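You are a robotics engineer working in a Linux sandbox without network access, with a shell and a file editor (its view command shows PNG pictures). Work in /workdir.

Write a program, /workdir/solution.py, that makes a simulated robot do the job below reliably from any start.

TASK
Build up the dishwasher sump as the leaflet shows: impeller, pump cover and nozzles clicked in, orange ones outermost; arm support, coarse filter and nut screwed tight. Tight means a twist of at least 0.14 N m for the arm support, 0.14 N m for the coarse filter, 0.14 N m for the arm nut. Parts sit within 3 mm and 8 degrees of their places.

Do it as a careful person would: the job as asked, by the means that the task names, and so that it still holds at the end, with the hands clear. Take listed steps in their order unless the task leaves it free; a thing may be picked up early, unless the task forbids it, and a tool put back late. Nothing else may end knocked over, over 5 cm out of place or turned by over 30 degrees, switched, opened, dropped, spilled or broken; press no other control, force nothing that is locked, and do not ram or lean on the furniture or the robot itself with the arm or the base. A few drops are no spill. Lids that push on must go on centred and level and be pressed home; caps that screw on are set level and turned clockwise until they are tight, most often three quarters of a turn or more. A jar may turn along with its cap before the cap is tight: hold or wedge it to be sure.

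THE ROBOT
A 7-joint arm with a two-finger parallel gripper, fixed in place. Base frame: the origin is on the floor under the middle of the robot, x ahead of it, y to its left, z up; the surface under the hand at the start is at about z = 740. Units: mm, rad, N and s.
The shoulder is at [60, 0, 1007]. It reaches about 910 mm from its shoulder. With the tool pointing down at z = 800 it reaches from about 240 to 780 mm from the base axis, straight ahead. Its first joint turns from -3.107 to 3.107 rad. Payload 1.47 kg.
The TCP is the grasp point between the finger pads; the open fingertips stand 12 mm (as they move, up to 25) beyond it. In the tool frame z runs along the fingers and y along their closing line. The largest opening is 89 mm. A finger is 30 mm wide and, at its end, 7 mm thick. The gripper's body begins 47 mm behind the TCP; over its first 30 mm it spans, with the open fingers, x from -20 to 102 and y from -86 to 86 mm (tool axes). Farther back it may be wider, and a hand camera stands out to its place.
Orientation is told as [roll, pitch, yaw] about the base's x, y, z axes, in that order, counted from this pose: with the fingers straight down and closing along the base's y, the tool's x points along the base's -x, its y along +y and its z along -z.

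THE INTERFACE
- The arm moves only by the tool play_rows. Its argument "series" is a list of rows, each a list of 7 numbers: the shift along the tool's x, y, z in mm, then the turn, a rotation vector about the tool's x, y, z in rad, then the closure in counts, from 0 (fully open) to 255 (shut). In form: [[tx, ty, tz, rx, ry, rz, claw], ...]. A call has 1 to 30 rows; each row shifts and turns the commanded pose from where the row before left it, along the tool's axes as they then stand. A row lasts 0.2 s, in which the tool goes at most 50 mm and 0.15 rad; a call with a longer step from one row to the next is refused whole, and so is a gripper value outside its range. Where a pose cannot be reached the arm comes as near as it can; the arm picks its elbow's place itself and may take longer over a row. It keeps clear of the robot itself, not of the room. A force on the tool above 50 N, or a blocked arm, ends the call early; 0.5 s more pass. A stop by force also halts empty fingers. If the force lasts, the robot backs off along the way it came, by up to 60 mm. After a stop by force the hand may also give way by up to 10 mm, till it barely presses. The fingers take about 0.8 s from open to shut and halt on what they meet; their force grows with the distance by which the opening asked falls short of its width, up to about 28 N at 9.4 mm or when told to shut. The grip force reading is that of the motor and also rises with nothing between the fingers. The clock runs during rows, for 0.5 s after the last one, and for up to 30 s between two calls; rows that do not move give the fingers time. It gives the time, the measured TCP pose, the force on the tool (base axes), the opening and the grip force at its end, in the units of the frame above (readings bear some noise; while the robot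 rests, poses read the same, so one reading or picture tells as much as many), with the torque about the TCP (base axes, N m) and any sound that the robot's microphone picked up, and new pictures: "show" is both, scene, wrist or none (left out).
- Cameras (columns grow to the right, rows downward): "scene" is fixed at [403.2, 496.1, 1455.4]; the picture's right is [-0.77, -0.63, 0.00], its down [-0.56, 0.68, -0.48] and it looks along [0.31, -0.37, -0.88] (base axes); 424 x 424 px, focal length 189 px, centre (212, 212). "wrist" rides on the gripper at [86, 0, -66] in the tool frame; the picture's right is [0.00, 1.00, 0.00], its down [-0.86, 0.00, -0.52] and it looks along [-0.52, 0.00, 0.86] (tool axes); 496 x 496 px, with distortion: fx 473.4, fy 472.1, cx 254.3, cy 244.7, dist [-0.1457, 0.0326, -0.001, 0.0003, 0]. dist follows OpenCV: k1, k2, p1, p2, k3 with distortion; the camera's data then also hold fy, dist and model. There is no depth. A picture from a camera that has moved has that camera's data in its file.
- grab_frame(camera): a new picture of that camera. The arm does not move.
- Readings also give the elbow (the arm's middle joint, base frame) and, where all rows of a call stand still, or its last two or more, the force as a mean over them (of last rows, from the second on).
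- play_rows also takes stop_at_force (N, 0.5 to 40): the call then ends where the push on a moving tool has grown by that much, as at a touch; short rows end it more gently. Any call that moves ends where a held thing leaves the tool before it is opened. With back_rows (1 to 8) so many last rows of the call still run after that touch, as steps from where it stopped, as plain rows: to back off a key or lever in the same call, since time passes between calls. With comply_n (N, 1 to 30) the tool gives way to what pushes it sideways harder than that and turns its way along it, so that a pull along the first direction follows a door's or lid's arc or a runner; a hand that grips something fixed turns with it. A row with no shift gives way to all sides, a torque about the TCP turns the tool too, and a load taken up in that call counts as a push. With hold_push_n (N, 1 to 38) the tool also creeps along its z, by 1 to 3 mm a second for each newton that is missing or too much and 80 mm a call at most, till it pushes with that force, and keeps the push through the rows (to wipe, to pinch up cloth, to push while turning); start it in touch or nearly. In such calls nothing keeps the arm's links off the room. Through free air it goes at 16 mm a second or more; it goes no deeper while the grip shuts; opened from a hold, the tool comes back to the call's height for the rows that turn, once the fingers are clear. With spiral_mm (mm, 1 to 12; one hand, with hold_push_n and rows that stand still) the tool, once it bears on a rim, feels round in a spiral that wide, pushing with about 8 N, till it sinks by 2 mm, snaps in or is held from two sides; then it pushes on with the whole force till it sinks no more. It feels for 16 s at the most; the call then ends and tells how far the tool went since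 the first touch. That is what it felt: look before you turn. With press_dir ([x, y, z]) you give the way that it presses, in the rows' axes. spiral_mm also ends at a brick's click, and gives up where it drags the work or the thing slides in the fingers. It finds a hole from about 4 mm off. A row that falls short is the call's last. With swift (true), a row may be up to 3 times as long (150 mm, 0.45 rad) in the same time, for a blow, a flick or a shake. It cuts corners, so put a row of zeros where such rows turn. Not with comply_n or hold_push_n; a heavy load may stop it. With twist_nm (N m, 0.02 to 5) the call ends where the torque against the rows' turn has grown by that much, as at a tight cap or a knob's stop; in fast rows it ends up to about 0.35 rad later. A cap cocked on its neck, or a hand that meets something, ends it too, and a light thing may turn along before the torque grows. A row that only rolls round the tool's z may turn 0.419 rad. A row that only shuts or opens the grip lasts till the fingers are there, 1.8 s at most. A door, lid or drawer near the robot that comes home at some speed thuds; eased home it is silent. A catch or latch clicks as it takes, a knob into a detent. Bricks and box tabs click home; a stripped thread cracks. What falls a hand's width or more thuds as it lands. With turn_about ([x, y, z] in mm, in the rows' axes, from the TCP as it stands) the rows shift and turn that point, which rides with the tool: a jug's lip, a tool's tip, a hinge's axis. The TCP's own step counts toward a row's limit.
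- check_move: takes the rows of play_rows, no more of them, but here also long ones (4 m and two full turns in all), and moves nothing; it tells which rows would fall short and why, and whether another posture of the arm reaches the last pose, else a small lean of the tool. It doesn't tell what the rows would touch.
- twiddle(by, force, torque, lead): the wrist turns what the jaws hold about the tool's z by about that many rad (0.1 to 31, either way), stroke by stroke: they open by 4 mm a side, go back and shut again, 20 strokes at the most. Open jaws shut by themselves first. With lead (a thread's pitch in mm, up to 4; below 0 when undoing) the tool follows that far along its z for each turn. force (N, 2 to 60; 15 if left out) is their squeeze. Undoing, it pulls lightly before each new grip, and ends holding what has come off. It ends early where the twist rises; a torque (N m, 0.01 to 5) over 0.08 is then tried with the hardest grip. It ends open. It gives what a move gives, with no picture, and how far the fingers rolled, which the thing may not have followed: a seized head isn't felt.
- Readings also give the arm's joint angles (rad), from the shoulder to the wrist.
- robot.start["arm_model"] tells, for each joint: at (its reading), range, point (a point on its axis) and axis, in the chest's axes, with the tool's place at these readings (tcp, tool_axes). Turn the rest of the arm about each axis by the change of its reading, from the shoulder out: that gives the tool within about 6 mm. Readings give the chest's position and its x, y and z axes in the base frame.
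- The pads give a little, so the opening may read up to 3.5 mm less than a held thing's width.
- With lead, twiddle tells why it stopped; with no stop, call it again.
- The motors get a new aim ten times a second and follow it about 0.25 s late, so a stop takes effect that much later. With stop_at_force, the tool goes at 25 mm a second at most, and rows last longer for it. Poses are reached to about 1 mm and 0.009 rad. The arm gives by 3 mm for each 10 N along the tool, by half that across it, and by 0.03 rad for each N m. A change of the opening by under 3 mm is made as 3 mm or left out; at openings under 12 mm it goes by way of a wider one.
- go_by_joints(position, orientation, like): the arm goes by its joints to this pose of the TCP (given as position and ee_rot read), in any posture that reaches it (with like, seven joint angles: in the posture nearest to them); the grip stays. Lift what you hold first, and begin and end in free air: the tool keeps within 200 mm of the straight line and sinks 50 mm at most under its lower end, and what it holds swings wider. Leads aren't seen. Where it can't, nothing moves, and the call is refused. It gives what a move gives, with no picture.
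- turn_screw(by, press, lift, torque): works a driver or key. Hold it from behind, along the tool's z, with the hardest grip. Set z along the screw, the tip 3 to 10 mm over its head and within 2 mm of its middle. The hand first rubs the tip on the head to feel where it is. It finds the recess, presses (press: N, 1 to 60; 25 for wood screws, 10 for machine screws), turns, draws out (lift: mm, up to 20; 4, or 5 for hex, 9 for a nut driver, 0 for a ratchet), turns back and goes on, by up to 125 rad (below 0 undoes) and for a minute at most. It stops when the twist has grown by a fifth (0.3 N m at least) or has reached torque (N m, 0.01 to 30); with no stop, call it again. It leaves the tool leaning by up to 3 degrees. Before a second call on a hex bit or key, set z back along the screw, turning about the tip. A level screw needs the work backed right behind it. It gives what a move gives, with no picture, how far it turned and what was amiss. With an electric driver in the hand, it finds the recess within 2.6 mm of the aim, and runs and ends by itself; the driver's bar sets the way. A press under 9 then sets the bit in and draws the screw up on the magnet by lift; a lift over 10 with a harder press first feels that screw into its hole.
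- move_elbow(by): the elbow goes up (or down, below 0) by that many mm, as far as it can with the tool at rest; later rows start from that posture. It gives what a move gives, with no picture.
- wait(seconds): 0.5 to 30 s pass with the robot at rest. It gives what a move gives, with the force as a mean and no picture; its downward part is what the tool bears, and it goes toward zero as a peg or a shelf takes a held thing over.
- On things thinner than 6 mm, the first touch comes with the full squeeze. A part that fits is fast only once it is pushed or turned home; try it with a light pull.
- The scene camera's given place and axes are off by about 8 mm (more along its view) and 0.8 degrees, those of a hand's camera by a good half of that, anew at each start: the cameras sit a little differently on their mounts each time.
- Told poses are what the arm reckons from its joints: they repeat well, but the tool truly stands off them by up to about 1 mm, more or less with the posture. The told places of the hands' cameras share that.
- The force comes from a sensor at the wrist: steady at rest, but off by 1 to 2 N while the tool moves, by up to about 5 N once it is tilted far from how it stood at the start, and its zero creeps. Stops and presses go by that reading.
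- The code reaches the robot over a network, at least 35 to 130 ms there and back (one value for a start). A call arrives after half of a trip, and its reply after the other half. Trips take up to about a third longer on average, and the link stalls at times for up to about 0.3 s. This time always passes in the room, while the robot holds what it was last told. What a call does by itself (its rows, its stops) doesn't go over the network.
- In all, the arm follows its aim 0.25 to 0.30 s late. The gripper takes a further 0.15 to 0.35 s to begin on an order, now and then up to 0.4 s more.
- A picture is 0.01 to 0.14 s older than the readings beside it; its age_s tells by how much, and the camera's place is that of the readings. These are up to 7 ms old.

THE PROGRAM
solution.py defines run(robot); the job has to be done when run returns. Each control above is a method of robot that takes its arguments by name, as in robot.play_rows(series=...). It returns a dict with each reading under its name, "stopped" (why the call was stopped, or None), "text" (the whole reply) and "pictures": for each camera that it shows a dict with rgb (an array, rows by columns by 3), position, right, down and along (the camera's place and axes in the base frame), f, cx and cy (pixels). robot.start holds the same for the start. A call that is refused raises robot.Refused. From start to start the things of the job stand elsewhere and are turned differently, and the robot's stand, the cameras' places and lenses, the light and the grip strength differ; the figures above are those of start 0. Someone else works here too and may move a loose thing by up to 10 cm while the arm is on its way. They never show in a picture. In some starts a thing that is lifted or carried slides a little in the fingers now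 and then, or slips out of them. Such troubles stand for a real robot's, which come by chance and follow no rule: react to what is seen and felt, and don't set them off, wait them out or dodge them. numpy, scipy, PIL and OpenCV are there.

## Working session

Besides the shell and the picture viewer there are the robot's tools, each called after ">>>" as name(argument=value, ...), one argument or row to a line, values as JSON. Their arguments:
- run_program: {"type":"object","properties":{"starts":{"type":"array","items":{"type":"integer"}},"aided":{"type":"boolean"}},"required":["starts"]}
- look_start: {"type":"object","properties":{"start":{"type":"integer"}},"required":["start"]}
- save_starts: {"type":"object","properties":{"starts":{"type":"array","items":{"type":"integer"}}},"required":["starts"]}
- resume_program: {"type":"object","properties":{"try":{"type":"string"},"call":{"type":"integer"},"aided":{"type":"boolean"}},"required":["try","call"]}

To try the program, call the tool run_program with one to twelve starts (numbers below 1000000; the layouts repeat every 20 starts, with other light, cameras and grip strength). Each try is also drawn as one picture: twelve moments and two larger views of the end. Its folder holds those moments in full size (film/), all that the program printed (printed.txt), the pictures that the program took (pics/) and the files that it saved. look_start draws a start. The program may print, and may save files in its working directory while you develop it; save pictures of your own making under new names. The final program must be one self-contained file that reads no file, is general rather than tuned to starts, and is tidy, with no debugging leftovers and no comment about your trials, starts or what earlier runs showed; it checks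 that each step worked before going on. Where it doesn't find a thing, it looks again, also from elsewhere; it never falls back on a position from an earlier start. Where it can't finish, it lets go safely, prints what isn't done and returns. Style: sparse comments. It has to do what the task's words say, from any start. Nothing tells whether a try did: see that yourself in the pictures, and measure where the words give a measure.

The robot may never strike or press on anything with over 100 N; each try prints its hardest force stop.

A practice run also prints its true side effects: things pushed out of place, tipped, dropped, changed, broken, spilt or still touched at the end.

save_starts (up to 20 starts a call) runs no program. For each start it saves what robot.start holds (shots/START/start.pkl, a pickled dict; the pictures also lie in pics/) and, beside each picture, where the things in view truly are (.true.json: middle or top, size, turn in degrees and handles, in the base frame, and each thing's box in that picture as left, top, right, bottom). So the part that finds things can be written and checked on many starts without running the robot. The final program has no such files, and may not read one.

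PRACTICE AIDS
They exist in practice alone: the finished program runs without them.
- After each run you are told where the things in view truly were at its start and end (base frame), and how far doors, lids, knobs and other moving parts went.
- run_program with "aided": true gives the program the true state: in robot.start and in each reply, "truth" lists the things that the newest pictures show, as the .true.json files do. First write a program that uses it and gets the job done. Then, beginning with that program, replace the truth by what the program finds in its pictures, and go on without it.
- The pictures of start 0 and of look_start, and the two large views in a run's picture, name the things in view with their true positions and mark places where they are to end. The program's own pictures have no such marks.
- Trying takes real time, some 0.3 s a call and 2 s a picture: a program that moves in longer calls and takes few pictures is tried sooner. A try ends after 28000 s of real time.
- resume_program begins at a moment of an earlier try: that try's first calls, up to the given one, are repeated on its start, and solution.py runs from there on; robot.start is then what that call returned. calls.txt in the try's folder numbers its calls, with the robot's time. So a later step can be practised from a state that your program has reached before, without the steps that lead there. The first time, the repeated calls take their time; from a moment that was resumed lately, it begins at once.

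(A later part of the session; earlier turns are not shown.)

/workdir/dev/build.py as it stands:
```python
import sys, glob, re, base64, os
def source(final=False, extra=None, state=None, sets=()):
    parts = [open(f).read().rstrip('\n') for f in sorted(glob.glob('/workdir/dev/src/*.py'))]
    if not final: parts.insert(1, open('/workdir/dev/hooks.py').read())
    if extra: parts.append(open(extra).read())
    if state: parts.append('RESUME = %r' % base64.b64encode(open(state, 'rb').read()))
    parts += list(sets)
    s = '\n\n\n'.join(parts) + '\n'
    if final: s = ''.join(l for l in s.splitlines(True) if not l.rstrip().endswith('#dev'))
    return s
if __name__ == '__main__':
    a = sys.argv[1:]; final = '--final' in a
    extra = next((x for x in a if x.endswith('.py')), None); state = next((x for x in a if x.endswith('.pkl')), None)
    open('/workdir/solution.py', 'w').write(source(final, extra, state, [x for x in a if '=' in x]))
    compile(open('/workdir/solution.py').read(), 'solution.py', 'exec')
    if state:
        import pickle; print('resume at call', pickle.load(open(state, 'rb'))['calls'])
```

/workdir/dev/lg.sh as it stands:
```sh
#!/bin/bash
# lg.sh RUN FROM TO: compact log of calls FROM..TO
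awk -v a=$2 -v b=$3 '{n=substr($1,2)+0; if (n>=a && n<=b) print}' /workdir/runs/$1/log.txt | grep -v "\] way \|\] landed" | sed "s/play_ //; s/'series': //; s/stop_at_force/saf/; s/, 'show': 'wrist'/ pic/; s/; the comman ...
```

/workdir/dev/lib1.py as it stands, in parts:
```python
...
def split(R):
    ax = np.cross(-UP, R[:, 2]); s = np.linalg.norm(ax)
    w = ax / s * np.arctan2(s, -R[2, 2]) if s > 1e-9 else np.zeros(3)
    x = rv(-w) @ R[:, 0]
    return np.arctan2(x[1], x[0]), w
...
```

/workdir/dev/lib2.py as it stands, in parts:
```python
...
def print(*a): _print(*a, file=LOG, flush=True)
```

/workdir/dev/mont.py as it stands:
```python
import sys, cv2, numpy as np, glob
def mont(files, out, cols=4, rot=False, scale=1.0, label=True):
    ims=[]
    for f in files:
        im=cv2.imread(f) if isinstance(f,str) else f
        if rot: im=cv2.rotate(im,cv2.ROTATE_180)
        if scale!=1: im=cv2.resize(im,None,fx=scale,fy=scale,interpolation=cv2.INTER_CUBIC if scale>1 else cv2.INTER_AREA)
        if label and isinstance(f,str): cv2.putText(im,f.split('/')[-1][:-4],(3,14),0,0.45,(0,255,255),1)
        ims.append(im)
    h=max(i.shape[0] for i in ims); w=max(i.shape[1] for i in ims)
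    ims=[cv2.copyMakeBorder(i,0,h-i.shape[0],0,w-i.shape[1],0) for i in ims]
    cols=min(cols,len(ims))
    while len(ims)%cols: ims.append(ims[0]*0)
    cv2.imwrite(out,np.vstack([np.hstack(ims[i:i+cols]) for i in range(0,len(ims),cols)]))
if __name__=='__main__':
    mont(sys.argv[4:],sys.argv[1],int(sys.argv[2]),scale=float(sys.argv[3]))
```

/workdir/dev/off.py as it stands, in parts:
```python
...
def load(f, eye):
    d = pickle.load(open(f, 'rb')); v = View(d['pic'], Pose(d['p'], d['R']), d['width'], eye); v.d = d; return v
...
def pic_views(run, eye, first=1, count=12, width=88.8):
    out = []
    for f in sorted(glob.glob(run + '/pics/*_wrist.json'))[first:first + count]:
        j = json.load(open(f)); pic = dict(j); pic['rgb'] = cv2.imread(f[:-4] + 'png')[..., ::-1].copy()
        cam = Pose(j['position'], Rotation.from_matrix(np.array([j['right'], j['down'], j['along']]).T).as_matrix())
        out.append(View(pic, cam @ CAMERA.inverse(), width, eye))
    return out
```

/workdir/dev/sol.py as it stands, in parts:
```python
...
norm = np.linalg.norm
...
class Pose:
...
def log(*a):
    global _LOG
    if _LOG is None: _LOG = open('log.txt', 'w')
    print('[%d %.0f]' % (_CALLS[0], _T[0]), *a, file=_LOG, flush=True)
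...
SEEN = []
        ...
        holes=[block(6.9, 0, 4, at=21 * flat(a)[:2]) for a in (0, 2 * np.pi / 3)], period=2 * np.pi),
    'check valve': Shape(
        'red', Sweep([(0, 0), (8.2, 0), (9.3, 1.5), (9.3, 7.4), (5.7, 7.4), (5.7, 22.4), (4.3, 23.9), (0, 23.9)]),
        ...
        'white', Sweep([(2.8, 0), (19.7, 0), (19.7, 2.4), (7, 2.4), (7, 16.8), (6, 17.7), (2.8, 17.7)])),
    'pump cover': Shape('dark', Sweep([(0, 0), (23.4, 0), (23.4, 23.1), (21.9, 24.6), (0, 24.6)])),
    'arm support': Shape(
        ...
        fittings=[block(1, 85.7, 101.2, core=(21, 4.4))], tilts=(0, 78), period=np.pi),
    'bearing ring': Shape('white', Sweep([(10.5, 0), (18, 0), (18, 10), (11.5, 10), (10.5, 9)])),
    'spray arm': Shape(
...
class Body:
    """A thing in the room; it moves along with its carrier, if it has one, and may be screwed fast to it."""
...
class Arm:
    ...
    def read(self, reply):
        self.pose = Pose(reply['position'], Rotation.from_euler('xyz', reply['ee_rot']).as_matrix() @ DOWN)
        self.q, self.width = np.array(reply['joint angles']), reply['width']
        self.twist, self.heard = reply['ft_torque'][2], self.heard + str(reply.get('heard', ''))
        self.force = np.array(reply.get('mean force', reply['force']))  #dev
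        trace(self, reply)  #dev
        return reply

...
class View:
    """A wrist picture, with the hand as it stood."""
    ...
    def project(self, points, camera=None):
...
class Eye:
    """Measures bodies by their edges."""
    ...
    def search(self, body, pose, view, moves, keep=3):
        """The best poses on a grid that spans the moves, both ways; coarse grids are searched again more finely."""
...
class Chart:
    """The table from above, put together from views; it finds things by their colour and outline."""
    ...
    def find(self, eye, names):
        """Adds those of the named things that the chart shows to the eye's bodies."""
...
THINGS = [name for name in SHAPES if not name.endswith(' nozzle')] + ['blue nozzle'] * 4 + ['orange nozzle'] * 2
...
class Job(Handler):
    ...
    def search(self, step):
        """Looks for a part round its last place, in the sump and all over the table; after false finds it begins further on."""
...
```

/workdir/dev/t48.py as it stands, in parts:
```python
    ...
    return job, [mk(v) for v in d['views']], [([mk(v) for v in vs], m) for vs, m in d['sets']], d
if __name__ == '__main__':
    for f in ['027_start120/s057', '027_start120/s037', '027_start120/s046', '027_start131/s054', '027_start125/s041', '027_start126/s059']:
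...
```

```bash
cd /workdir && cat > dev/sumry.py <<'E'
import sys, glob, re
for f in sorted(glob.glob('/workdir/runs/%s*/log.txt' % sys.argv[1])):
    L = open(f).read().splitlines(); print('##', f.split('/')[3], L[-1][:12])
    step = None; snaps = []; tight = []; seated = []; last = None; spir = []; maxf = 0
    for l in L:
        if '=== STEP' in l:
            if last: tight.append(last); last = None
            step = l.split('STEP ')[1].split(' after')[0]
        if "'snap'" in l or 'snap' in l and 'heard' in l: snaps.append(step.split()[0] + ':' + re.search(r"'stop_at_force': ([\d.]+)", l).group(1)[:4] if 'stop_at_force' in l else step.split()[0] + ':?')
        if 'thud' in l or 'crack' in l: print('   ', step, 'HEARD', l[:12], l[l.index('heard'):][:40])
        if '] tighten' in l: last = l.split()[-1][:5]
        if '] seated' in l: seated.append(re.search(r'share ([\d.]+)', l).group(1))
        if 'spiral' in l: spir.append(step.split()[0])
        if re.search(r'\] (TROUBLE|LOST|search|SCAN|unwind|sump hidden|missing \[.+\])', l): print('   ', step, '|', l[:150])
    print('    snaps', ' '.join(snaps), '| tight', tight, '| seated', ' '.join(seated), '| spirals', spir)
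E
python3 dev/sumry.py 028
```

```text
## 028_start140 [481 1122]  
    2 impeller | [50 139] search impeller 2 [ 544.38 -191.51  748.62]
    15 orange nozzle | [347 805] TROUBLE the orange nozzle did not click in
    snaps 2:20 3:28.0 10:12 11:12 12:16.7 13:12 14:12 15:16.7 | tight ['0.229', '0.22', '0.22'] | seated 0.76 0.68 0.69 0.72 0.56 0.72 0.67 0.38 0.72 0.68 | spirals ['5', '8', '8', '16', '17']
## 028_start142 [436 999]   
    snaps 2:20 3:28.0 10:12 11:12 12:12 13:12 14:12 15:12 | tight ['0.23', '0.240', '0.22'] | seated 0.80 0.69 0.70 0.78 0.61 0.76 0.71 0.58 0.79 0.62 | spirals ['2', '8', '16']
## 028_start143 [455 1054]  
    None | [1 1] unwind [ 1.85 -0.84 -1.2   1.54 -0.81  1.86 -2.63]
    4 arm support | [110 271] unwind [ 1.87 -0.43 -2.06  2.1  -0.49  0.89  0.45]
    snaps 2:14.0 3:20 10:12 11:12 12:12 13:12 14:12 15:12 | tight ['0.24', '0.210', '0.22'] | seated 0.71 0.67 0.69 0.70 0.53 0.68 0.64 0.44 0.73 0.60 | spirals ['2', '5', '8']
## 028_start145 [463 1041]  
    9 spray arm | [212 500] unwind [ 2.02 -0.24 -1.96  2.08 -0.26  0.96  0.04]
    9 spray arm | [220 518] unwind [ 0.37 -0.17 -0.04  2.71 -0.01  0.61 -2.55]
    snaps 2:20 3:28.0 10:12 11:12 12:12 13:12 14:12 15:12 | tight ['0.23', '0.210', '0.21'] | seated 0.76 0.65 0.67 0.77 0.56 0.65 0.67 0.67 0.75 0.66 | spirals ['2', '8', '9']
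## 028_start146 [510 1186]  
    None | [21 69] missing ['arm nut']
    14 blue nozzle | [325 740] search blue nozzle 2 [471.48 492.03 749.19]
    14 blue nozzle | [337 785] search blue nozzle 2 [473.39 492.11 749.19]
    14 blue nozzle | [341 796] search blue nozzle 2 [471.88 491.28 749.19]
    14 blue nozzle | [343 801] TROUBLE the blue nozzle could not be taken up
    14 blue nozzle | [351 824] unwind [ 2.24 -0.75 -1.54  1.49 -1.02  1.17  0.52]
    14 blue nozzle | [357 838] search blue nozzle 12 [380.32 179.94 749.19]
    17 arm nut | [418 970] search arm nut 12 [476.11 490.23 747.49]
    snaps 2:20 3:20 10:12 11:12 12:16.7 13:12 14:12 15:12 | tight ['0.24', '0.23', '0.199'] | seated 0.62 0.61 0.60 0.59 0.49 0.63 0.60 0.45 0.61 0.51 | spirals ['0', '1', '2', '3', '6', '16']
## 028_start150 [484 1096]  
    7 coarse filter | [186 448] unwind [ 0.25  0.77 -1.03  1.79 -1.92 -0.69  2.16]
    snaps 2:20 3:20 10:12 11:12 12:12 13:12 14:12 15:12 | tight ['0.22', '0.21', '0.21'] | seated 0.82 0.75 0.71 0.79 0.61 0.74 0.72 0.69 0.77 0.70 | spirals ['2', '3', '8', '16']
## 028_start151 [448 1018]  
    snaps 2:28.0 3:20 10:12 11:12 12:12 13:12 14:12 15:12 | tight ['0.25', '0.23', '0.23'] | seated 0.81 0.68 0.65 0.74 0.54 0.68 0.62 0.61 0.65 0.64 | spirals ['5', '8']
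## 028_start152 [438 1018]  
    None | [9 22] unwind [ 2.02 -0.58 -1.7   1.51 -0.79  1.05  0.43]
    snaps 2:28.0 3:28.0 10:12 11:12 12:12 13:12 14:12 15:12 | tight ['0.23', '0.22', '0.210'] | seated 0.81 0.63 0.73 0.77 0.61 0.72 0.67 0.61 0.76 0.72 | spirals []
```

```bash
cd /workdir && dev/lg.sh 028_start140 330 375 210; grep -h "seated.*spray" runs/028*/log.txt | cut -c1-220
```

```text
[330 771] . {8, 'saf': 3} p [379.0, 496.2, 771.5] F [ 0.3 -0.9 -0.7] T [0.13, 0.01, 0.02] w 16.8 STOP in row 7: 
[330 771] put down [ 0.77 0.43 -0.25]
[331 773] . {1} p [379.0, 496.2, 771.5] F [ 0.2 -0.8 -0.9] T [0.13, 0.01, 0.02] w 27.7 
[332 774] . {4} p [374.4, 489.4, 815.2] F [ 0.1 -0.9 -1.3] T [0.16, -0.01, 0.02] w 27.7 
[332 774] route orange nozzle [380.91 498.93 749.42] Hold(width=17, low=9.5, high=16, across=None) 0.0 1.5667673691809605 None
[333 776] . {1} p [374.7, 489.5, 815.3] F [ 0.1 -0.8 -1.2] T [0.15, -0.02, 0.02] w 31.7 
[334 777] . {4 pic} p [380.8, 498.8, 819.0] F [ 0. -0.8 -1.2] T [0.12, -0.02, 0.01] w 31.7 
[334 777] measure #112 orange nozzle share 0.72 tool [ 1.14 -0.18 0. ] rot [0. 0. 0.] ERR [ 0.33 0.01 -0.58] tilt 0.0/0.0 yaw 0.0/170.0
[335 780] . {1} p [380.9, 500.6, 806.2] F [ 0.1 -0.8 -1. ] T [0.13, 0.0, 0.01] w 31.7 
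[336 782] . {6, 'saf': 9} p [381.1, 500.0, 774.1] F [ 0. -1. -1.1] T [0.15, -0.01, 0.01] w 31.7 
[337 784] . {1} p [381.1, 500.1, 774.2] F [-0. -1. -1.] T [0.16, -0.02, 0.01] w 16.8 
[338 785] . {3} p [381.0, 500.8, 814.1] F [ 0.1 -0.7 -1.6] T [0.11, 0.01, 0.01] w 16.8 
[339 788] . {14 pic} p [542.5, 66.7, 931.1] F [ 0.2 -1.4 -1. ] T [0.14, 0.0, 0.01] w 16.8 
[339 788] still #113 orange nozzle share 0.73 tool [-0.31 0.55 -0. ] rot [0. 0. 0.] ERR [ 0.62 0.18 -0.68] tilt 0.3/0.0 yaw -27.6/143.0
[339 788] sunk #114 orange nozzle share 0.74 tool [ 0.09 0.53 -0.34] rot [-0. 0.51 0. ] ERR [ 0.94 0.41 -0.33] tilt 0.8/0.0 yaw -27.6/143.0
[339 788] slid #115 orange nozzle share 0.75 tool [-0.05 0.53 -0.19] rot [0. 0.57 0. ] ERR [ 0.83 0.33 -0.48] tilt 0.8/0.0 yaw -27.6/143.0
[339 788] load [np.float64(0.71), np.float64(0.72), np.float64(0.73)]
[339 788] base #116 sump share 0.69 tool [0.3 0.13 0. ] rot [-0. 0. 0.03] ERR [1.01 0.34 0.27] tilt 0.0/0.0 yaw -87.6/-88.0
[339 788] base #117 spray arm share 0.58 tool [0.08 0.05 0.04] rot [-0.15 -0.08 -0.16] ERR [ 0.88 -0.44 0.54] tilt 1.2/0.0 yaw 94.6/-86.0
[340 790] . {4} p [541.2, 76.3, 910.0] F [ 0.2 -1. -1.2] T [0.15, 0.02, 0.01] w 16.8 
[341 792] . {11, 'saf': 3} p [542.1, 76.1, 899.6] F [ 0.1 -1.1 -0.5] T [0.16, 0.04, 0.01] w 16.8 STOP in row 6: 
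[342 793] . {3} p [541.3, 76.0, 899.6] F [ 0.1 -1. -0.8] T [0.13, 0.0, 0.01] w 16.8 
[342 793] contact [-1.25 8.36 0.6 ]
[343 796] . {9} p [542.1, 66.0, 900.1] F [ 0.2 -0.5 -0.8] T [0.07, 0.03, 0.01] w 16.8 
[343 796] slid [-0.45 -1.64 1.1 ]
[344 797] . {25, 'saf': 6.0} p [542.3, 66.2, 900.1] F [-0.1 -0.9 -0.4] T [0.13, 0.01, 0.01] w 16.8 STOP in row 4: 
[345 799] . {26, 'saf': 8.399999999999999} p [542.1, 66.4, 900.0] F [-0.2 -0.9 -0.5] T [0.14, 0.01, 0.01] w 16.8 STOP in row 7: 
[346 802] . {26, 'saf': 12} p [542.7, 66.9, 900.1] F [ 0.4 -0.7 -0.6] T [0.09, 0.03, 0.01] w 16.8 STOP in row 9: 
[347 805] . {26, 'saf': 16.799999999999997} p [542.9, 67.4, 899.9] F [-0.1 -0.7 -0.1] T [0.12, 0.0, 0.01] w 16.8 STOP in row 11: the force on the tool chan 
[347 805] TROUBLE the orange nozzle did not click in
[348 806] . {3} p [541.8, 66.3, 899.9] F [-0.2 -0.6 -0.6] T [0.15, -0.05, 0.01] w 16.8 
[349 807] . {4} p [540.7, 64.9, 943.5] F [ 0.1 -0.6 -1.4] T [0.1, 0.0, 0.01] w 16.8 
[350 810] . {10 pic} p [498.3, 198.5, 808.9] F [ 0.5 -1. -1.8] T [0.16, 0.04, 0.01] w 16.8 
[350 810] still #118 orange nozzle share 0.49 tool [-0.25 0.11 -0. ] rot [0. 0. 0.] ERR [ 0.4 -0.27 -0.68] tilt 0.5/5.0 yaw -0.0/170.0
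[350 810] sunk #119 orange nozzle share 0.63 tool [-0.64 0.18 0.19] rot [-0. -3.82 0. ] ERR [ 0.26 -0.64 -0.86] tilt 4.1/5.0 yaw -0.1/170.0
[350 810] slid #120 orange nozzle share 0.68 tool [ 0.02 0.13 -0.46] rot [-0. -4.07 0. ] ERR [ 0.55 -0.04 -0.22] tilt 4.3/5.0 yaw -0.1/170.0
[350 810] load [np.float64(0.47), np.float64(0.54), np.float64(0.63)]
[351 812] . {1} p [499.7, 198.0, 786.0] F [ 0.2 -0.9 -1.1] T [0.14, 0.01, 0.01] w 16.8 
[352 813] . {8, 'saf': 3} p [500.0, 197.6, 773.8] F [ 0.1 -0.8 -0.8] T [0.12, 0.01, 0.02] w 16.8 STOP in row 6: 
[352 813] put down [ 0.45 -0.27 0.31]
[353 814] . {1} p [500.2, 198.4, 773.7] F [ 0.1 -0.8 -1.2] T [0.15, 0.0, 0.02] w 27.7 
[354 816] . {3} p [498.5, 196.6, 818.3] F [ 0. -0.8 -1.1] T [0.13, -0.01, 0.01] w 27.7 
[354 816] route orange nozzle [500.91 198.93 749.42] Hold(width=17, low=9.5, high=16, across=None) 0.0 1.5897786415888662 None
[355 817] . {1} p [498.5, 196.3, 818.2] F [ 0.1 -0.8 -1.2] T [0.12, 0.0, 0.01] w 31.7 
[356 818] . {3 pic} p [501.3, 198.7, 819.3] F [ 0.1 -1.2 -1.4] T [0.16, 0.02, 0.01] w 31.7 
[356 818] measure #121 orange nozzle share 0.73 tool [-0.41 0.82 -0. ] rot [0. 0. 0.] ERR [ 0.42 0.16 -0.58] tilt 0.0/0.0 yaw 0.0/170.0
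[357 821] . {1} p [501.4, 198.8, 805.3] F [ 0.3 -0.9 -1.4] T [0.13, 0.04, 0.01] w 31.7 
[358 823] . {6, 'saf': 9} p [501.6, 198.7, 774.1] F [ 0.3 -0.5 -1.1] T [0.08, 0.05, 0.01] w 31.7 
[359 824] . {1} p [501.5, 198.6, 774.0] F [ 0.3 -0.5 -1.1] T [0.06, 0.04, 0.02] w 16.8 
[360 826] . {3} p [501.6, 198.9, 813.4] F [ 0.2 -1.1 -1.8] T [0.16, 0.02, 0.0] w 16.8 
[361 829] . {10 pic} p [542.6, 67.9, 930.6] F [ 0. -1.1 -1.3] T [0.12, 0.0, 0.01] w 16.8 
[361 829] still #122 orange nozzle share 0.80 tool [-0.11 0.35 -0. ] rot [0. 0. 0.] ERR [0.29 0.16 0.03] tilt 0.4/1.0 yaw -27.7/142.0
[361 829] sunk #123 orange nozzle share 0.81 tool [ 0.08 0.34 -0.14] rot [ 0. 0.46 -0. ] ERR [0.44 0.27 0.17] tilt 0.3/1.0 yaw -27.7/142.0
[361 829] slid #124 orange nozzle share 0.81 tool [ 0.15 0.34 -0.21] rot [-0. 0.44 -0. ] ERR [0.5 0.32 0.24] tilt 0.3/1.0 yaw -27.7/142.0
[361 829] load [np.float64(0.79), np.float64(0.8), np.float64(0.79)]
[361 829] base #125 sump share 0.72 tool [-0.14 -0.21 -0. ] rot [ 0. -0. 0.03] ERR [0.78 0.44 0.27] tilt 0.0/0.0 yaw -87.6/-88.0
[361 829] base #126 spray arm share 0.58 tool [ 0.01 -0.14 -0.03] rot [0.07 0.03 1.3 ] ERR [ 1.55 -0.22 0.57] tilt 1.2/0.0 yaw 93.2/-87.0
[362 830] . {4} p [545.5, 77.0, 911.3] F [ 0.1 -0.9 -1.4] T [0.13, 0.01, 0.01] w 16.8 
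[363 832] . {11, 'saf': 3} p [546.0, 76.6, 899.3] F [-0.2 -0.9 -0.5] T [0.12, 0.01, 0.01] w 16.8 STOP in row 7: 
[364 834] . {3} p [545.2, 76.7, 899.5] F [ 0.1 -0.9 -0.7] T [0.13, 0.02, 0.01] w 16.8 
[364 834] contact [-0.65 8.58 0.44]
[365 836] . {9} p [545.6, 68.6, 899.5] F [0.2 0.5 0.3] T [0.18, -0.01, 0.01] w 16.8 
[365 836] slid [-0.2 0.51 0.44]
[366 838] . {26, 'saf': 6.0} p [545.4, 68.5, 896.9] F [-0.2 0.1 -1.1] T [0.18, 0.0, -0.01] w 16.8 STOP in row 7: 
[367 840] . {26, 'saf': 8.399999999999999} p [545.5, 68.4, 896.6] F [-0.2 0. -0.7] T [0.19, 0.01, -0.01] w 16.8 STOP in row 7: 
[368 843] . {26, 'saf': 12} p [545.4, 68.1, 895.1] F [-0.2 -0.3 -1.3] T [0.19, 0.01, -0.02] w 16.8 STOP in row 9: 
[369 846] . {26, 'saf': 16.799999999999997} p [545.4, 68.5, 892.3] F [ 0. 1.3 -0.8] T [0.19, 0.03, 0.0] w 16.8 STOP in row 13: the force on the tool chan {'heard': 'snap'} 
[369 846] in [-0.33 0.37 -6.76]
[370 848] . {1} p [544.5, 67.5, 892.4] F [ 0. -0.1 -1.1] T [0.16, 0.01, 0.0] w 25.7 
[371 849] . {4} p [544.4, 66.2, 937.4] F [ 0.2 -1.4 -1.5] T [0.22, 0.02, 0.0] w 25.7 
[371 849] === STEP 16 thrust washer after call 371 cpu 66
[371 849] route thrust washer [329.91 212.13 743.37] Hold(width=32, low=1.8, high=7.4, across=None) 0.0 1.775664553280746 None
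[372 850] . {1} p [544.5, 66.3, 937.3] F [-0. -0.9 -1.4] T [0.13, -0.01, 0.0] w 46.5 
[373 854] . {13 pic} p [328.1, 211.7, 812.6] F [ 0.7 -0.8 -1.6] T [0.18, 0.04, 0.01] w 46.5 
[373 854] measure #127 thrust washer share 0.71 tool [-0.83 0.07 0. ] rot [0. 0. 0.] ERR [ 0.37 -0.51 -0.63] tilt 0.0/0.0 yaw 0.0/9.0
[374 855] . {1} p [330.3, 212.0, 797.0] F [ 0.3 -0.9 -0.7] T [0.14, 0.03, 0.01] w 46.5 
[375 857] . {6, 'saf': 9} p [329.7, 212.1, 765.8] F [ 0.2 -1.1 -1.1] T [0.16, 0.02, 0.01] w 46.5 
[230 557] seated #74 spray arm share 0.38 moved [ 0.09  0.8  -1.11] tool [-0.79 -0.15  1.11] rot [0. 0. 0.] ERR [ 0.73  1.4  -1.33] tilt 0.0/0.0 yaw -87.7/93.0
[234 544] seated #75 spray arm share 0.58 moved [ 0.14  0.5  -0.23] tool [-0.29 -0.43  0.23] rot [0. 0. 0.] ERR [ 0.84 -0.58 -0.79] tilt 0.0/0.0 yaw -50.4/-50.0
[243 583] seated #77 spray arm share 0.44 moved [ 0.45  0.25 -0.08] tool [0.23 0.46 0.08] rot [0. 0. 0.] ERR [-0.49 -0.03  0.08] tilt 0.0/0.0 yaw 92.5/-88.0
[244 564] seated #77 spray arm share 0.67 moved [ 0.54 -0.21  0.64] tool [ 0.3  -0.51 -0.63] rot [0. 0. 0.] ERR [1.14 0.01 0.57] tilt 0.0/0.0 yaw -81.2/99.0
[247 578] seated #82 spray arm share 0.45 moved [-0.14 -0.16  0.25] tool [ 0.17  0.13 -0.25] rot [0. 0. 0.] ERR [-0.65  0.84 -0.21] tilt 0.0/0.0 yaw 88.1/-92.0
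[271 614] seated #85 spray arm share 0.69 moved [ 0.12 -0.12  0.27] tool [ 0.13 -0.12 -0.26] rot [0. 0. 0.] ERR [-0.36 -0.04 -0.63] tilt 0.0/0.0 yaw 92.2/-88.0
[229 530] seated #74 spray arm share 0.61 moved [-0.16  0.08  0.18] tool [ 0.05 -0.16 -0.2 ] rot [0. 0. 0.] ERR [-0.67  0.2   0.72] tilt 0.0/0.0 yaw 88.7/-91.0
[239 562] seated #75 spray arm share 0.61 moved [ 0.12 -0.18 -0.07] tool [ 0.18 -0.12  0.07] rot [0. 0. 0.] ERR [ 1.53  0.3  -0.13] tilt 0.0/0.0 yaw 90.2/-90.0
```

```bash
cd /workdir && dev/lg.sh 028_start146 320 345 210 | grep -v " \. {"; ls runs/028_start146/ | head -150 | tr '\n' ' '
```

```text
[321 730] === STEP 14 blue nozzle after call 321 cpu 56
[321 730] route blue nozzle [474.37 492.18 749.19] Hold(width=17, low=9.5, high=16, across=None) 0.0 1.5682647835888606 None
[323 735] measure #111 blue nozzle share 0.26 tool [-2.45 7.23 -0.01] rot [0. 0. 0.] 
[325 740] search blue nozzle 2 [471.48 492.03 749.19]
[325 740] route blue nozzle [471.48 492.03 749.19] Hold(width=17, low=9.5, high=16, across=None) 150.0 2.4772172276900015 [338.63 393.93 747.86]
[327 748] measure #112 blue nozzle share 0.38 tool [-0.42 -6.77 1.8 ] rot [133.25 85.99 4.74] 
[327 748] route blue nozzle [473.03 498.74 747.85] Hold(width=17, low=9.5, high=16, across=None) -10.0 2.5633927428216126 [329.57 397.23 739.54]
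[329 759] measure #113 blue nozzle share 0.31 tool [-0.11 -1.04 -0.13] rot [-21.12 -0.14 19.78] 
[329 759] route blue nozzle [472.53 497.82 747.85] Hold(width=17, low=9.5, high=16, across=None) -10.0 2.5624815995150865 [329.57 397.23 739.54]
[331 766] measure #114 blue nozzle share 0.30 tool [-1.52 -4.1 -1.67] rot [ 18.39 0.12 -17.02] 
[331 766] route blue nozzle [469.65 494.12 747.85] Hold(width=17, low=9.5, high=16, across=None) -10.0 2.5637532937079284 [329.57 397.23 739.54]
[333 772] measure #115 blue nozzle share 0.31 tool [0.25 4.44 0.28] rot [-19.3 -0.04 18.01] 
[333 772] route blue nozzle [472.34 497.68 747.85] Hold(width=17, low=9.5, high=16, across=None) -10.0 2.5625448921291785 [329.57 397.23 739.54]
[335 779] measure #116 blue nozzle share 0.30 tool [-1.69 -4.5 -1.84] rot [ 17.82 0.03 -16.5 ] 
[337 785] search blue nozzle 2 [473.39 492.11 749.19]
[337 785] route blue nozzle [473.39 492.11 749.19] Hold(width=17, low=9.5, high=16, across=None) 0.0 1.582338378277328 None
[339 790] measure #117 blue nozzle share 0.24 tool [-3.94 -2.08 -0.02] rot [0. 0. 0.] 
[341 796] search blue nozzle 2 [471.88 491.28 749.19]
[341 796] route blue nozzle [471.88 491.28 749.19] Hold(width=17, low=9.5, high=16, across=None) 0.0 1.5892892932246556 None
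[343 801] measure #118 blue nozzle share 0.26 tool [ 5.02 -5.25 0. ] rot [0. 0. 0.] 
[343 801] TROUBLE the blue nozzle could not be taken up
calls.txt film film.png log.txt o001.pkl o001_measure_diverterdisc.jpg o002.pkl o002_still_diverterdisc.jpg o003.pkl o003_sunk_diverterdisc.jpg o004.pkl o004_slid_diverterdisc.jpg o005.pkl o005_base_sump.jpg o006.pkl o006_here_diverterdisc.jpg o007.pkl o007_there_diverterdisc.jpg o008.pkl o008_seated_diverterdisc.jpg o009.pkl o009_measure_checkvalve.jpg o010.pkl o010_still_checkvalve.jpg o011.pkl o011_sunk_checkvalve.jpg o012.pkl o012_slid_checkvalve.jpg o013.pkl o013_base_sump.jpg o014.pkl o014_here_checkvalve.jpg o015.pkl o015_there_checkvalve.jpg o016.pkl o016_seated_checkvalve.jpg o017.pkl o017_measure_impeller.jpg o018.pkl o018_still_impeller.jpg o019.pkl o019_sunk_impeller.jpg o020.pkl o020_slid_impeller.jpg o021.pkl o021_base_sump.jpg o022.pkl o022_here_impeller.jpg o023.pkl o023_there_impeller.jpg o024.pkl o024_measure_pumpcover.jpg o025.pkl o025_still_pumpcover.jpg o026.pkl o026_sunk_pumpcover.jpg o027.pkl o027_slid_pumpcover.jpg o028.pkl o028_measure_pumpcover.jpg o029.pkl o029_still_pumpcover.jpg o030.pkl o030_sunk_pumpcover.jpg o031.pkl o031_slid_pumpcover.jpg o032.pkl o032_base_sump.jpg o033.pkl o033_here_pumpcover.jpg o034.pkl o034_there_pumpcover.jpg o035.pkl o035_measure_armsupport.jpg o036.pkl o036_still_armsupport.jpg o037.pkl o037_sunk_armsupport.jpg o038.pkl o038_slid_armsupport.jpg o039.pkl o039_measure_armsupport.jpg o040.pkl o040_still_armsupport.jpg o041.pkl o041_sunk_armsupport.jpg o042.pkl o042_slid_armsupport.jpg o043.pkl o043_base_sump.jpg o044.pkl o044_seated_armsupport.jpg o045.pkl o045_measure_filterscreen.jpg o046.pkl o046_still_filterscreen.jpg o047.pkl o047_sunk_filterscreen.jpg o048.pkl o048_slid_filterscreen.jpg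 o049.pkl o049_base_sump.jpg o050.pkl o050_base_sump.jpg o051.pkl o051_seated_filterscreen.jpg o052.pkl o052_measure_finefilter.jpg o053.pkl o053_still_finefilter.jpg o054.pkl o054_sunk_finefilter.jpg o055.pkl o055_slid_finefilter.jpg o056.pkl o056_measure_finefilter.jpg o057.pkl o057_still_finefilter.jpg o058.pkl o058_sunk_finefilter.jpg o059.pkl o059_slid_finefilter.jpg o060.pkl o060_base_sump.jpg o061.pkl o061_here_finefilter.jpg o062.pkl o062_there_finefilter.jpg o063.pkl o063_seated_finefilter.jpg o064.pkl o064_measure_coarsefilter.jpg o065.pkl o065_still_coarsefilter.jpg o066.pkl o066_sunk_coarsefilter.jpg o067.pkl o067_slid_coarsefilter.jpg o068.pkl o068_base_sump.jpg o069.pkl o069_seated_coarsefilter.jpg o070.pkl o070_measure_bearingring.jpg o071.pkl o071_still_bearingring.jpg o072.pkl o072_sunk_bearingring.jpg o073.pkl o073_slid_bearingring.jpg 
```

```bash
cd /workdir/dev && cat > t51.py <<'E'
from off import *
d = '/workdir/runs/028_start146/'
ims = [cv2.imread(f) for f in [glob.glob(d + 'o111_*.jpg')[0], glob.glob(d + 'o117_*.jpg')[0], glob.glob('/workdir/runs/028_start140/o074_*.jpg')[0], glob.glob('/workdir/runs/028_start140/o117_*.jpg')[0]]]
P = sorted(glob.glob(d + 'pics/*_wrist.png'))
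print(len(P), P[:14])
ims2 = []
for f in P[1:13]:
    j = json.load(open(f[:-3] + 'json')); cam = np.array(j['position']); 
    v = View({**j, 'rgb': cv2.imread(f)[..., ::-1].copy()}, Pose(), 88, Eye()); u = v.project(np.array([[477, 490, 748.]]))[0]
    if (u > 10).all() and (u < 486).all(): print(f, u); im = cv2.imread(f); ims2.append(im)
cv2.imwrite('/workdir/tmp/a.jpg', np.vstack([np.hstack(ims[:3]), np.hstack((ims2 + ims[3:] * 3)[:3])]))
E
python3 t51.py
```

```text
119 ['/workdir/runs/028_start146/pics/000_wrist.png', '/workdir/runs/028_start146/pics/004_wrist.png', '/workdir/runs/028_start146/pics/005_wrist.png', '/workdir/runs/028_start146/pics/006_wrist.png', '/workdir/runs/028_start146/pics/008_wrist.png', '/workdir/runs/028_start146/pics/009_wrist.png', '/workdir/runs/028_start146/pics/010_wrist.png', '/workdir/runs/028_start146/pics/012_wrist.png', '/workdir/runs/028_start146/pics/013_wrist.png', '/workdir/runs/028_start146/pics/014_wrist.png', '/workdir/runs/028_start146/pics/016_wrist.png', '/workdir/runs/028_start146/pics/017_wrist.png', '/workdir/runs/028_start146/pics/018_wrist.png', '/workdir/runs/028_start146/pics/020_wrist.png']
/workdir/runs/028_start146/pics/016_wrist.png [238.6 288.3]
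```

View /workdir/tmp/a.jpg

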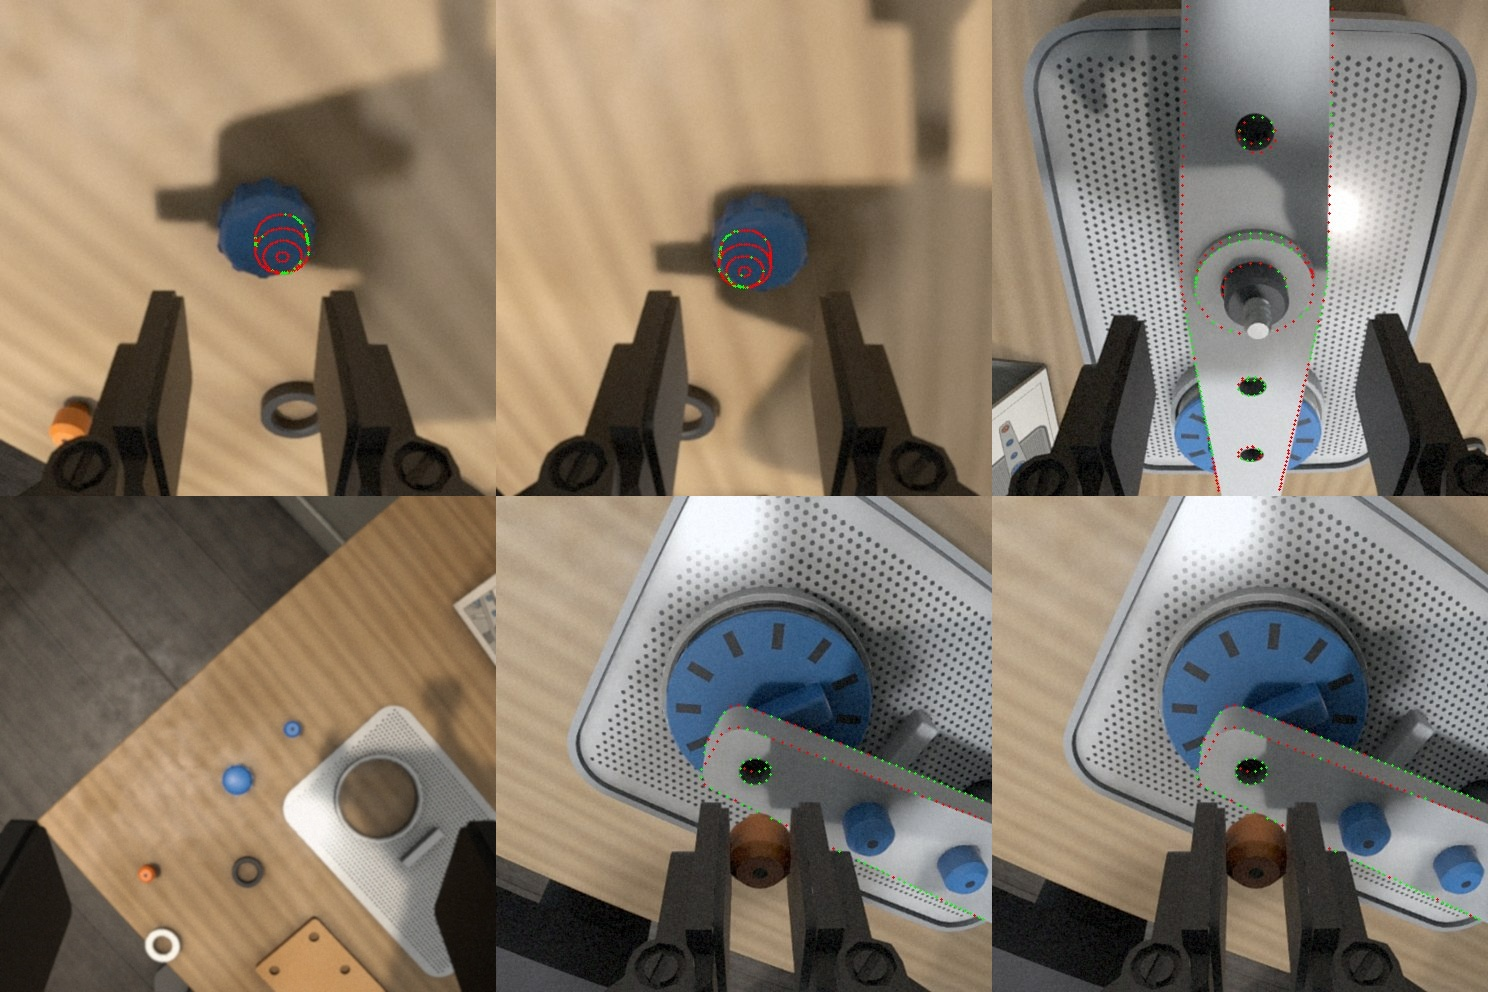

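```bash
cd /workdir/dev && cat > t52.py <<'E'
from off import *
def survey_of(run):
    s = pickle.load(open(run + '/state00.pkl', 'rb')); eye = Eye(); eye.mount, eye.calibrated = Pose(*s['mount']), True
    views = [v for v in pic_views(run, eye, 1, 16) if abs(v.told.p[2] - 1230) < 12][:12]
    eye.bodies = [Body(n, Pose(p, R)) for n, p, R, _ in s['bodies'] if n == 'sump']
    return s, eye, views
if __name__ == '__main__':
  for run in sorted(sum((glob.glob('/workdir/runs/%s' % a) for a in sys.argv[1:]), [])):
    s, eye, views = survey_of(run); SEEN.clear()
    chart = Chart(views, s['wood'], s['level']); names = [n for n in THINGS if n != 'sump']
    found = chart.find(eye, names)
    print(run[14:], len(views), 'missing', [n for n in set(names) if names.count(n) > sum(b.name == n for b in found)])
    for nm in ('arm nut', 'blue nozzle', 'orange nozzle', 'check valve', 'thrust washer', 'bearing ring', 'impeller', 'pump cover'):
        rej = [(m, b) for b, m, ok in SEEN if b.name == nm and all(norm(b.middle - f.middle) > 12 for f in found if f.name == nm)]
        print('   ', nm, 'taken', [round(float(m), 2) for b, m, ok in SEEN if b.name == nm and b in found], 'best other', ['%.2f on %s' % (m, min(found, key=lambda f: norm(f.middle - b.middle)).name) for m, b in rej[:2]], flush=True)
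E
export OMP_NUM_THREADS=1 OPENBLAS_NUM_THREADS=1; python3 t52.py '028_start14[36]' '028_start15[01]' > ../tmp/a.txt & python3 t52.py '028_start14[025]' 028_start152; wait; cat ../tmp/a.txt
```

```text
028_start140 12 missing []
    arm nut taken [0.64] best other ['0.10 on blue nozzle', '0.10 on blue nozzle']
    blue nozzle taken [0.71, 0.63, 0.63, 0.58] best other ['0.47 on arm nut', '0.45 on arm nut']
    orange nozzle taken [0.72, 0.59] best other []
    check valve taken [0.64] best other []
    thrust washer taken [0.59] best other ['0.15 on pump cover', '0.00 on leaflet']
    bearing ring taken [0.57] best other ['0.28 on impeller', '0.00 on leaflet']
    impeller taken [0.62] best other ['0.26 on bearing ring', '0.00 on leaflet']
    pump cover taken [0.54] best other ['0.06 on pump cover']
028_start142 12 missing []
    arm nut taken [0.65] best other ['0.14 on blue nozzle', '0.12 on blue nozzle']
    blue nozzle taken [0.72, 0.67, 0.64, 0.57] best other ['0.42 on arm nut', '0.42 on arm nut']
    orange nozzle taken [0.71, 0.61] best other []
    check valve taken [0.6] best other []
    thrust washer taken [0.67] best other ['0.15 on pump cover', '0.14 on pump cover']
    bearing ring taken [0.68] best other ['0.23 on impeller', '0.00 on filter screen']
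    impeller taken [0.52] best other ['0.24 on bearing ring', '0.00 on filter screen']
    pump cover taken [0.68] best other ['0.00 on leaflet']
028_start145 12 missing []
    arm nut taken [0.62] best other ['0.11 on blue nozzle', '0.09 on blue nozzle']
    blue nozzle taken [0.58, 0.57, 0.52, 0.51] best other ['0.34 on arm nut', '0.32 on arm nut']
    orange nozzle taken [0.69, 0.41] best other []
    check valve taken [0.59] best other []
    thrust washer taken [0.55] best other ['0.25 on pump cover', '0.24 on pump cover']
    bearing ring taken [0.7] best other ['0.32 on impeller', '0.15 on coarse filter']
    impeller taken [0.6] best other ['0.18 on coarse filter', '0.18 on bearing ring']
    pump cover taken [0.62] best other ['0.15 on coarse filter', '0.00 on leaflet']
028_start152 12 missing []
    arm nut taken [0.65] best other ['0.19 on arm nut', '0.00 on coarse filter']
    blue nozzle taken [0.73, 0.67, 0.65, 0.64] best other ['0.35 on arm nut', '0.34 on arm nut']
    orange nozzle taken [0.67, 0.56] best other []
    check valve taken [0.65] best other []
    thrust washer taken [0.7] best other ['0.23 on pump cover', '0.17 on pump cover']
    bearing ring taken [0.49] best other ['0.27 on impeller']
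    impeller taken [0.6] best other ['0.24 on bearing ring', '0.00 on leaflet']
    pump cover taken [0.67] best other []
028_start143 12 missing []
    arm nut taken [0.65] best other []
    blue nozzle taken [0.59, 0.55, 0.51, 0.46] best other ['0.32 on arm nut', '0.31 on arm nut']
    orange nozzle taken [0.67, 0.59] best other []
    check valve taken [0.52] best other []
    thrust washer taken [0.66] best other ['0.21 on pump cover', '0.15 on pump cover']
    bearing ring taken [0.56] best other ['0.25 on impeller', '0.23 on coarse filter']
    impeller taken [0.61] best other ['0.23 on coarse filter', '0.20 on bearing ring']
    pump cover taken [0.55] best other ['0.17 on check valve', '0.15 on blue nozzle']
028_start146 12 missing ['arm nut']
    arm nut taken [] best other ['0.60 on blue nozzle', '0.31 on blue nozzle']
    blue nozzle taken [0.66, 0.51, 0.48, 0.48] best other ['0.47 on blue nozzle', '0.21 on blue nozzle']
    orange nozzle taken [0.65, 0.65] best other []
    check valve taken [0.5] best other []
    thrust washer taken [0.39] best other ['0.23 on pump cover', '0.18 on pump cover']
    bearing ring taken [0.62] best other ['0.23 on impeller', '0.06 on leaflet']
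    impeller taken [0.69] best other ['0.21 on bearing ring', '0.10 on orange nozzle']
    pump cover taken [0.53] best other ['0.14 on blue nozzle', '0.13 on check valve']
028_start150 12 missing []
    arm nut taken [0.67] best other ['0.11 on blue nozzle', '0.09 on blue nozzle']
    blue nozzle taken [0.66, 0.61, 0.61, 0.57] best other ['0.39 on arm nut', '0.36 on arm nut']
    orange nozzle taken [0.88, 0.65] best other []
    check valve taken [0.62] best other []
    thrust washer taken [0.58] best other ['0.22 on pump cover', '0.12 on pump cover']
    bearing ring taken [0.54] best other ['0.26 on impeller', '0.06 on leaflet']
    impeller taken [0.61] best other ['0.17 on bearing ring', '0.11 on orange nozzle']
    pump cover taken [0.74] best other ['0.08 on check valve']
028_start151 12 missing []
    arm nut taken [0.65] best other ['0.08 on blue nozzle', '0.07 on blue nozzle']
    blue nozzle taken [0.58, 0.57, 0.51, 0.49] best other ['0.36 on arm nut', '0.36 on arm nut']
    orange nozzle taken [0.69, 0.65] best other []
    check valve taken [0.49] best other ['0.00 on leaflet', '0.00 on leaflet']
    thrust washer taken [0.54] best other ['0.00 on leaflet', '0.00 on leaflet']
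    bearing ring taken [0.62] best other ['0.33 on impeller', '0.09 on arm support']
    impeller taken [0.66] best other ['0.20 on bearing ring', '0.12 on arm support']
    pump cover taken [0.62] best other ['0.04 on fine filter', '0.00 on leaflet']
```

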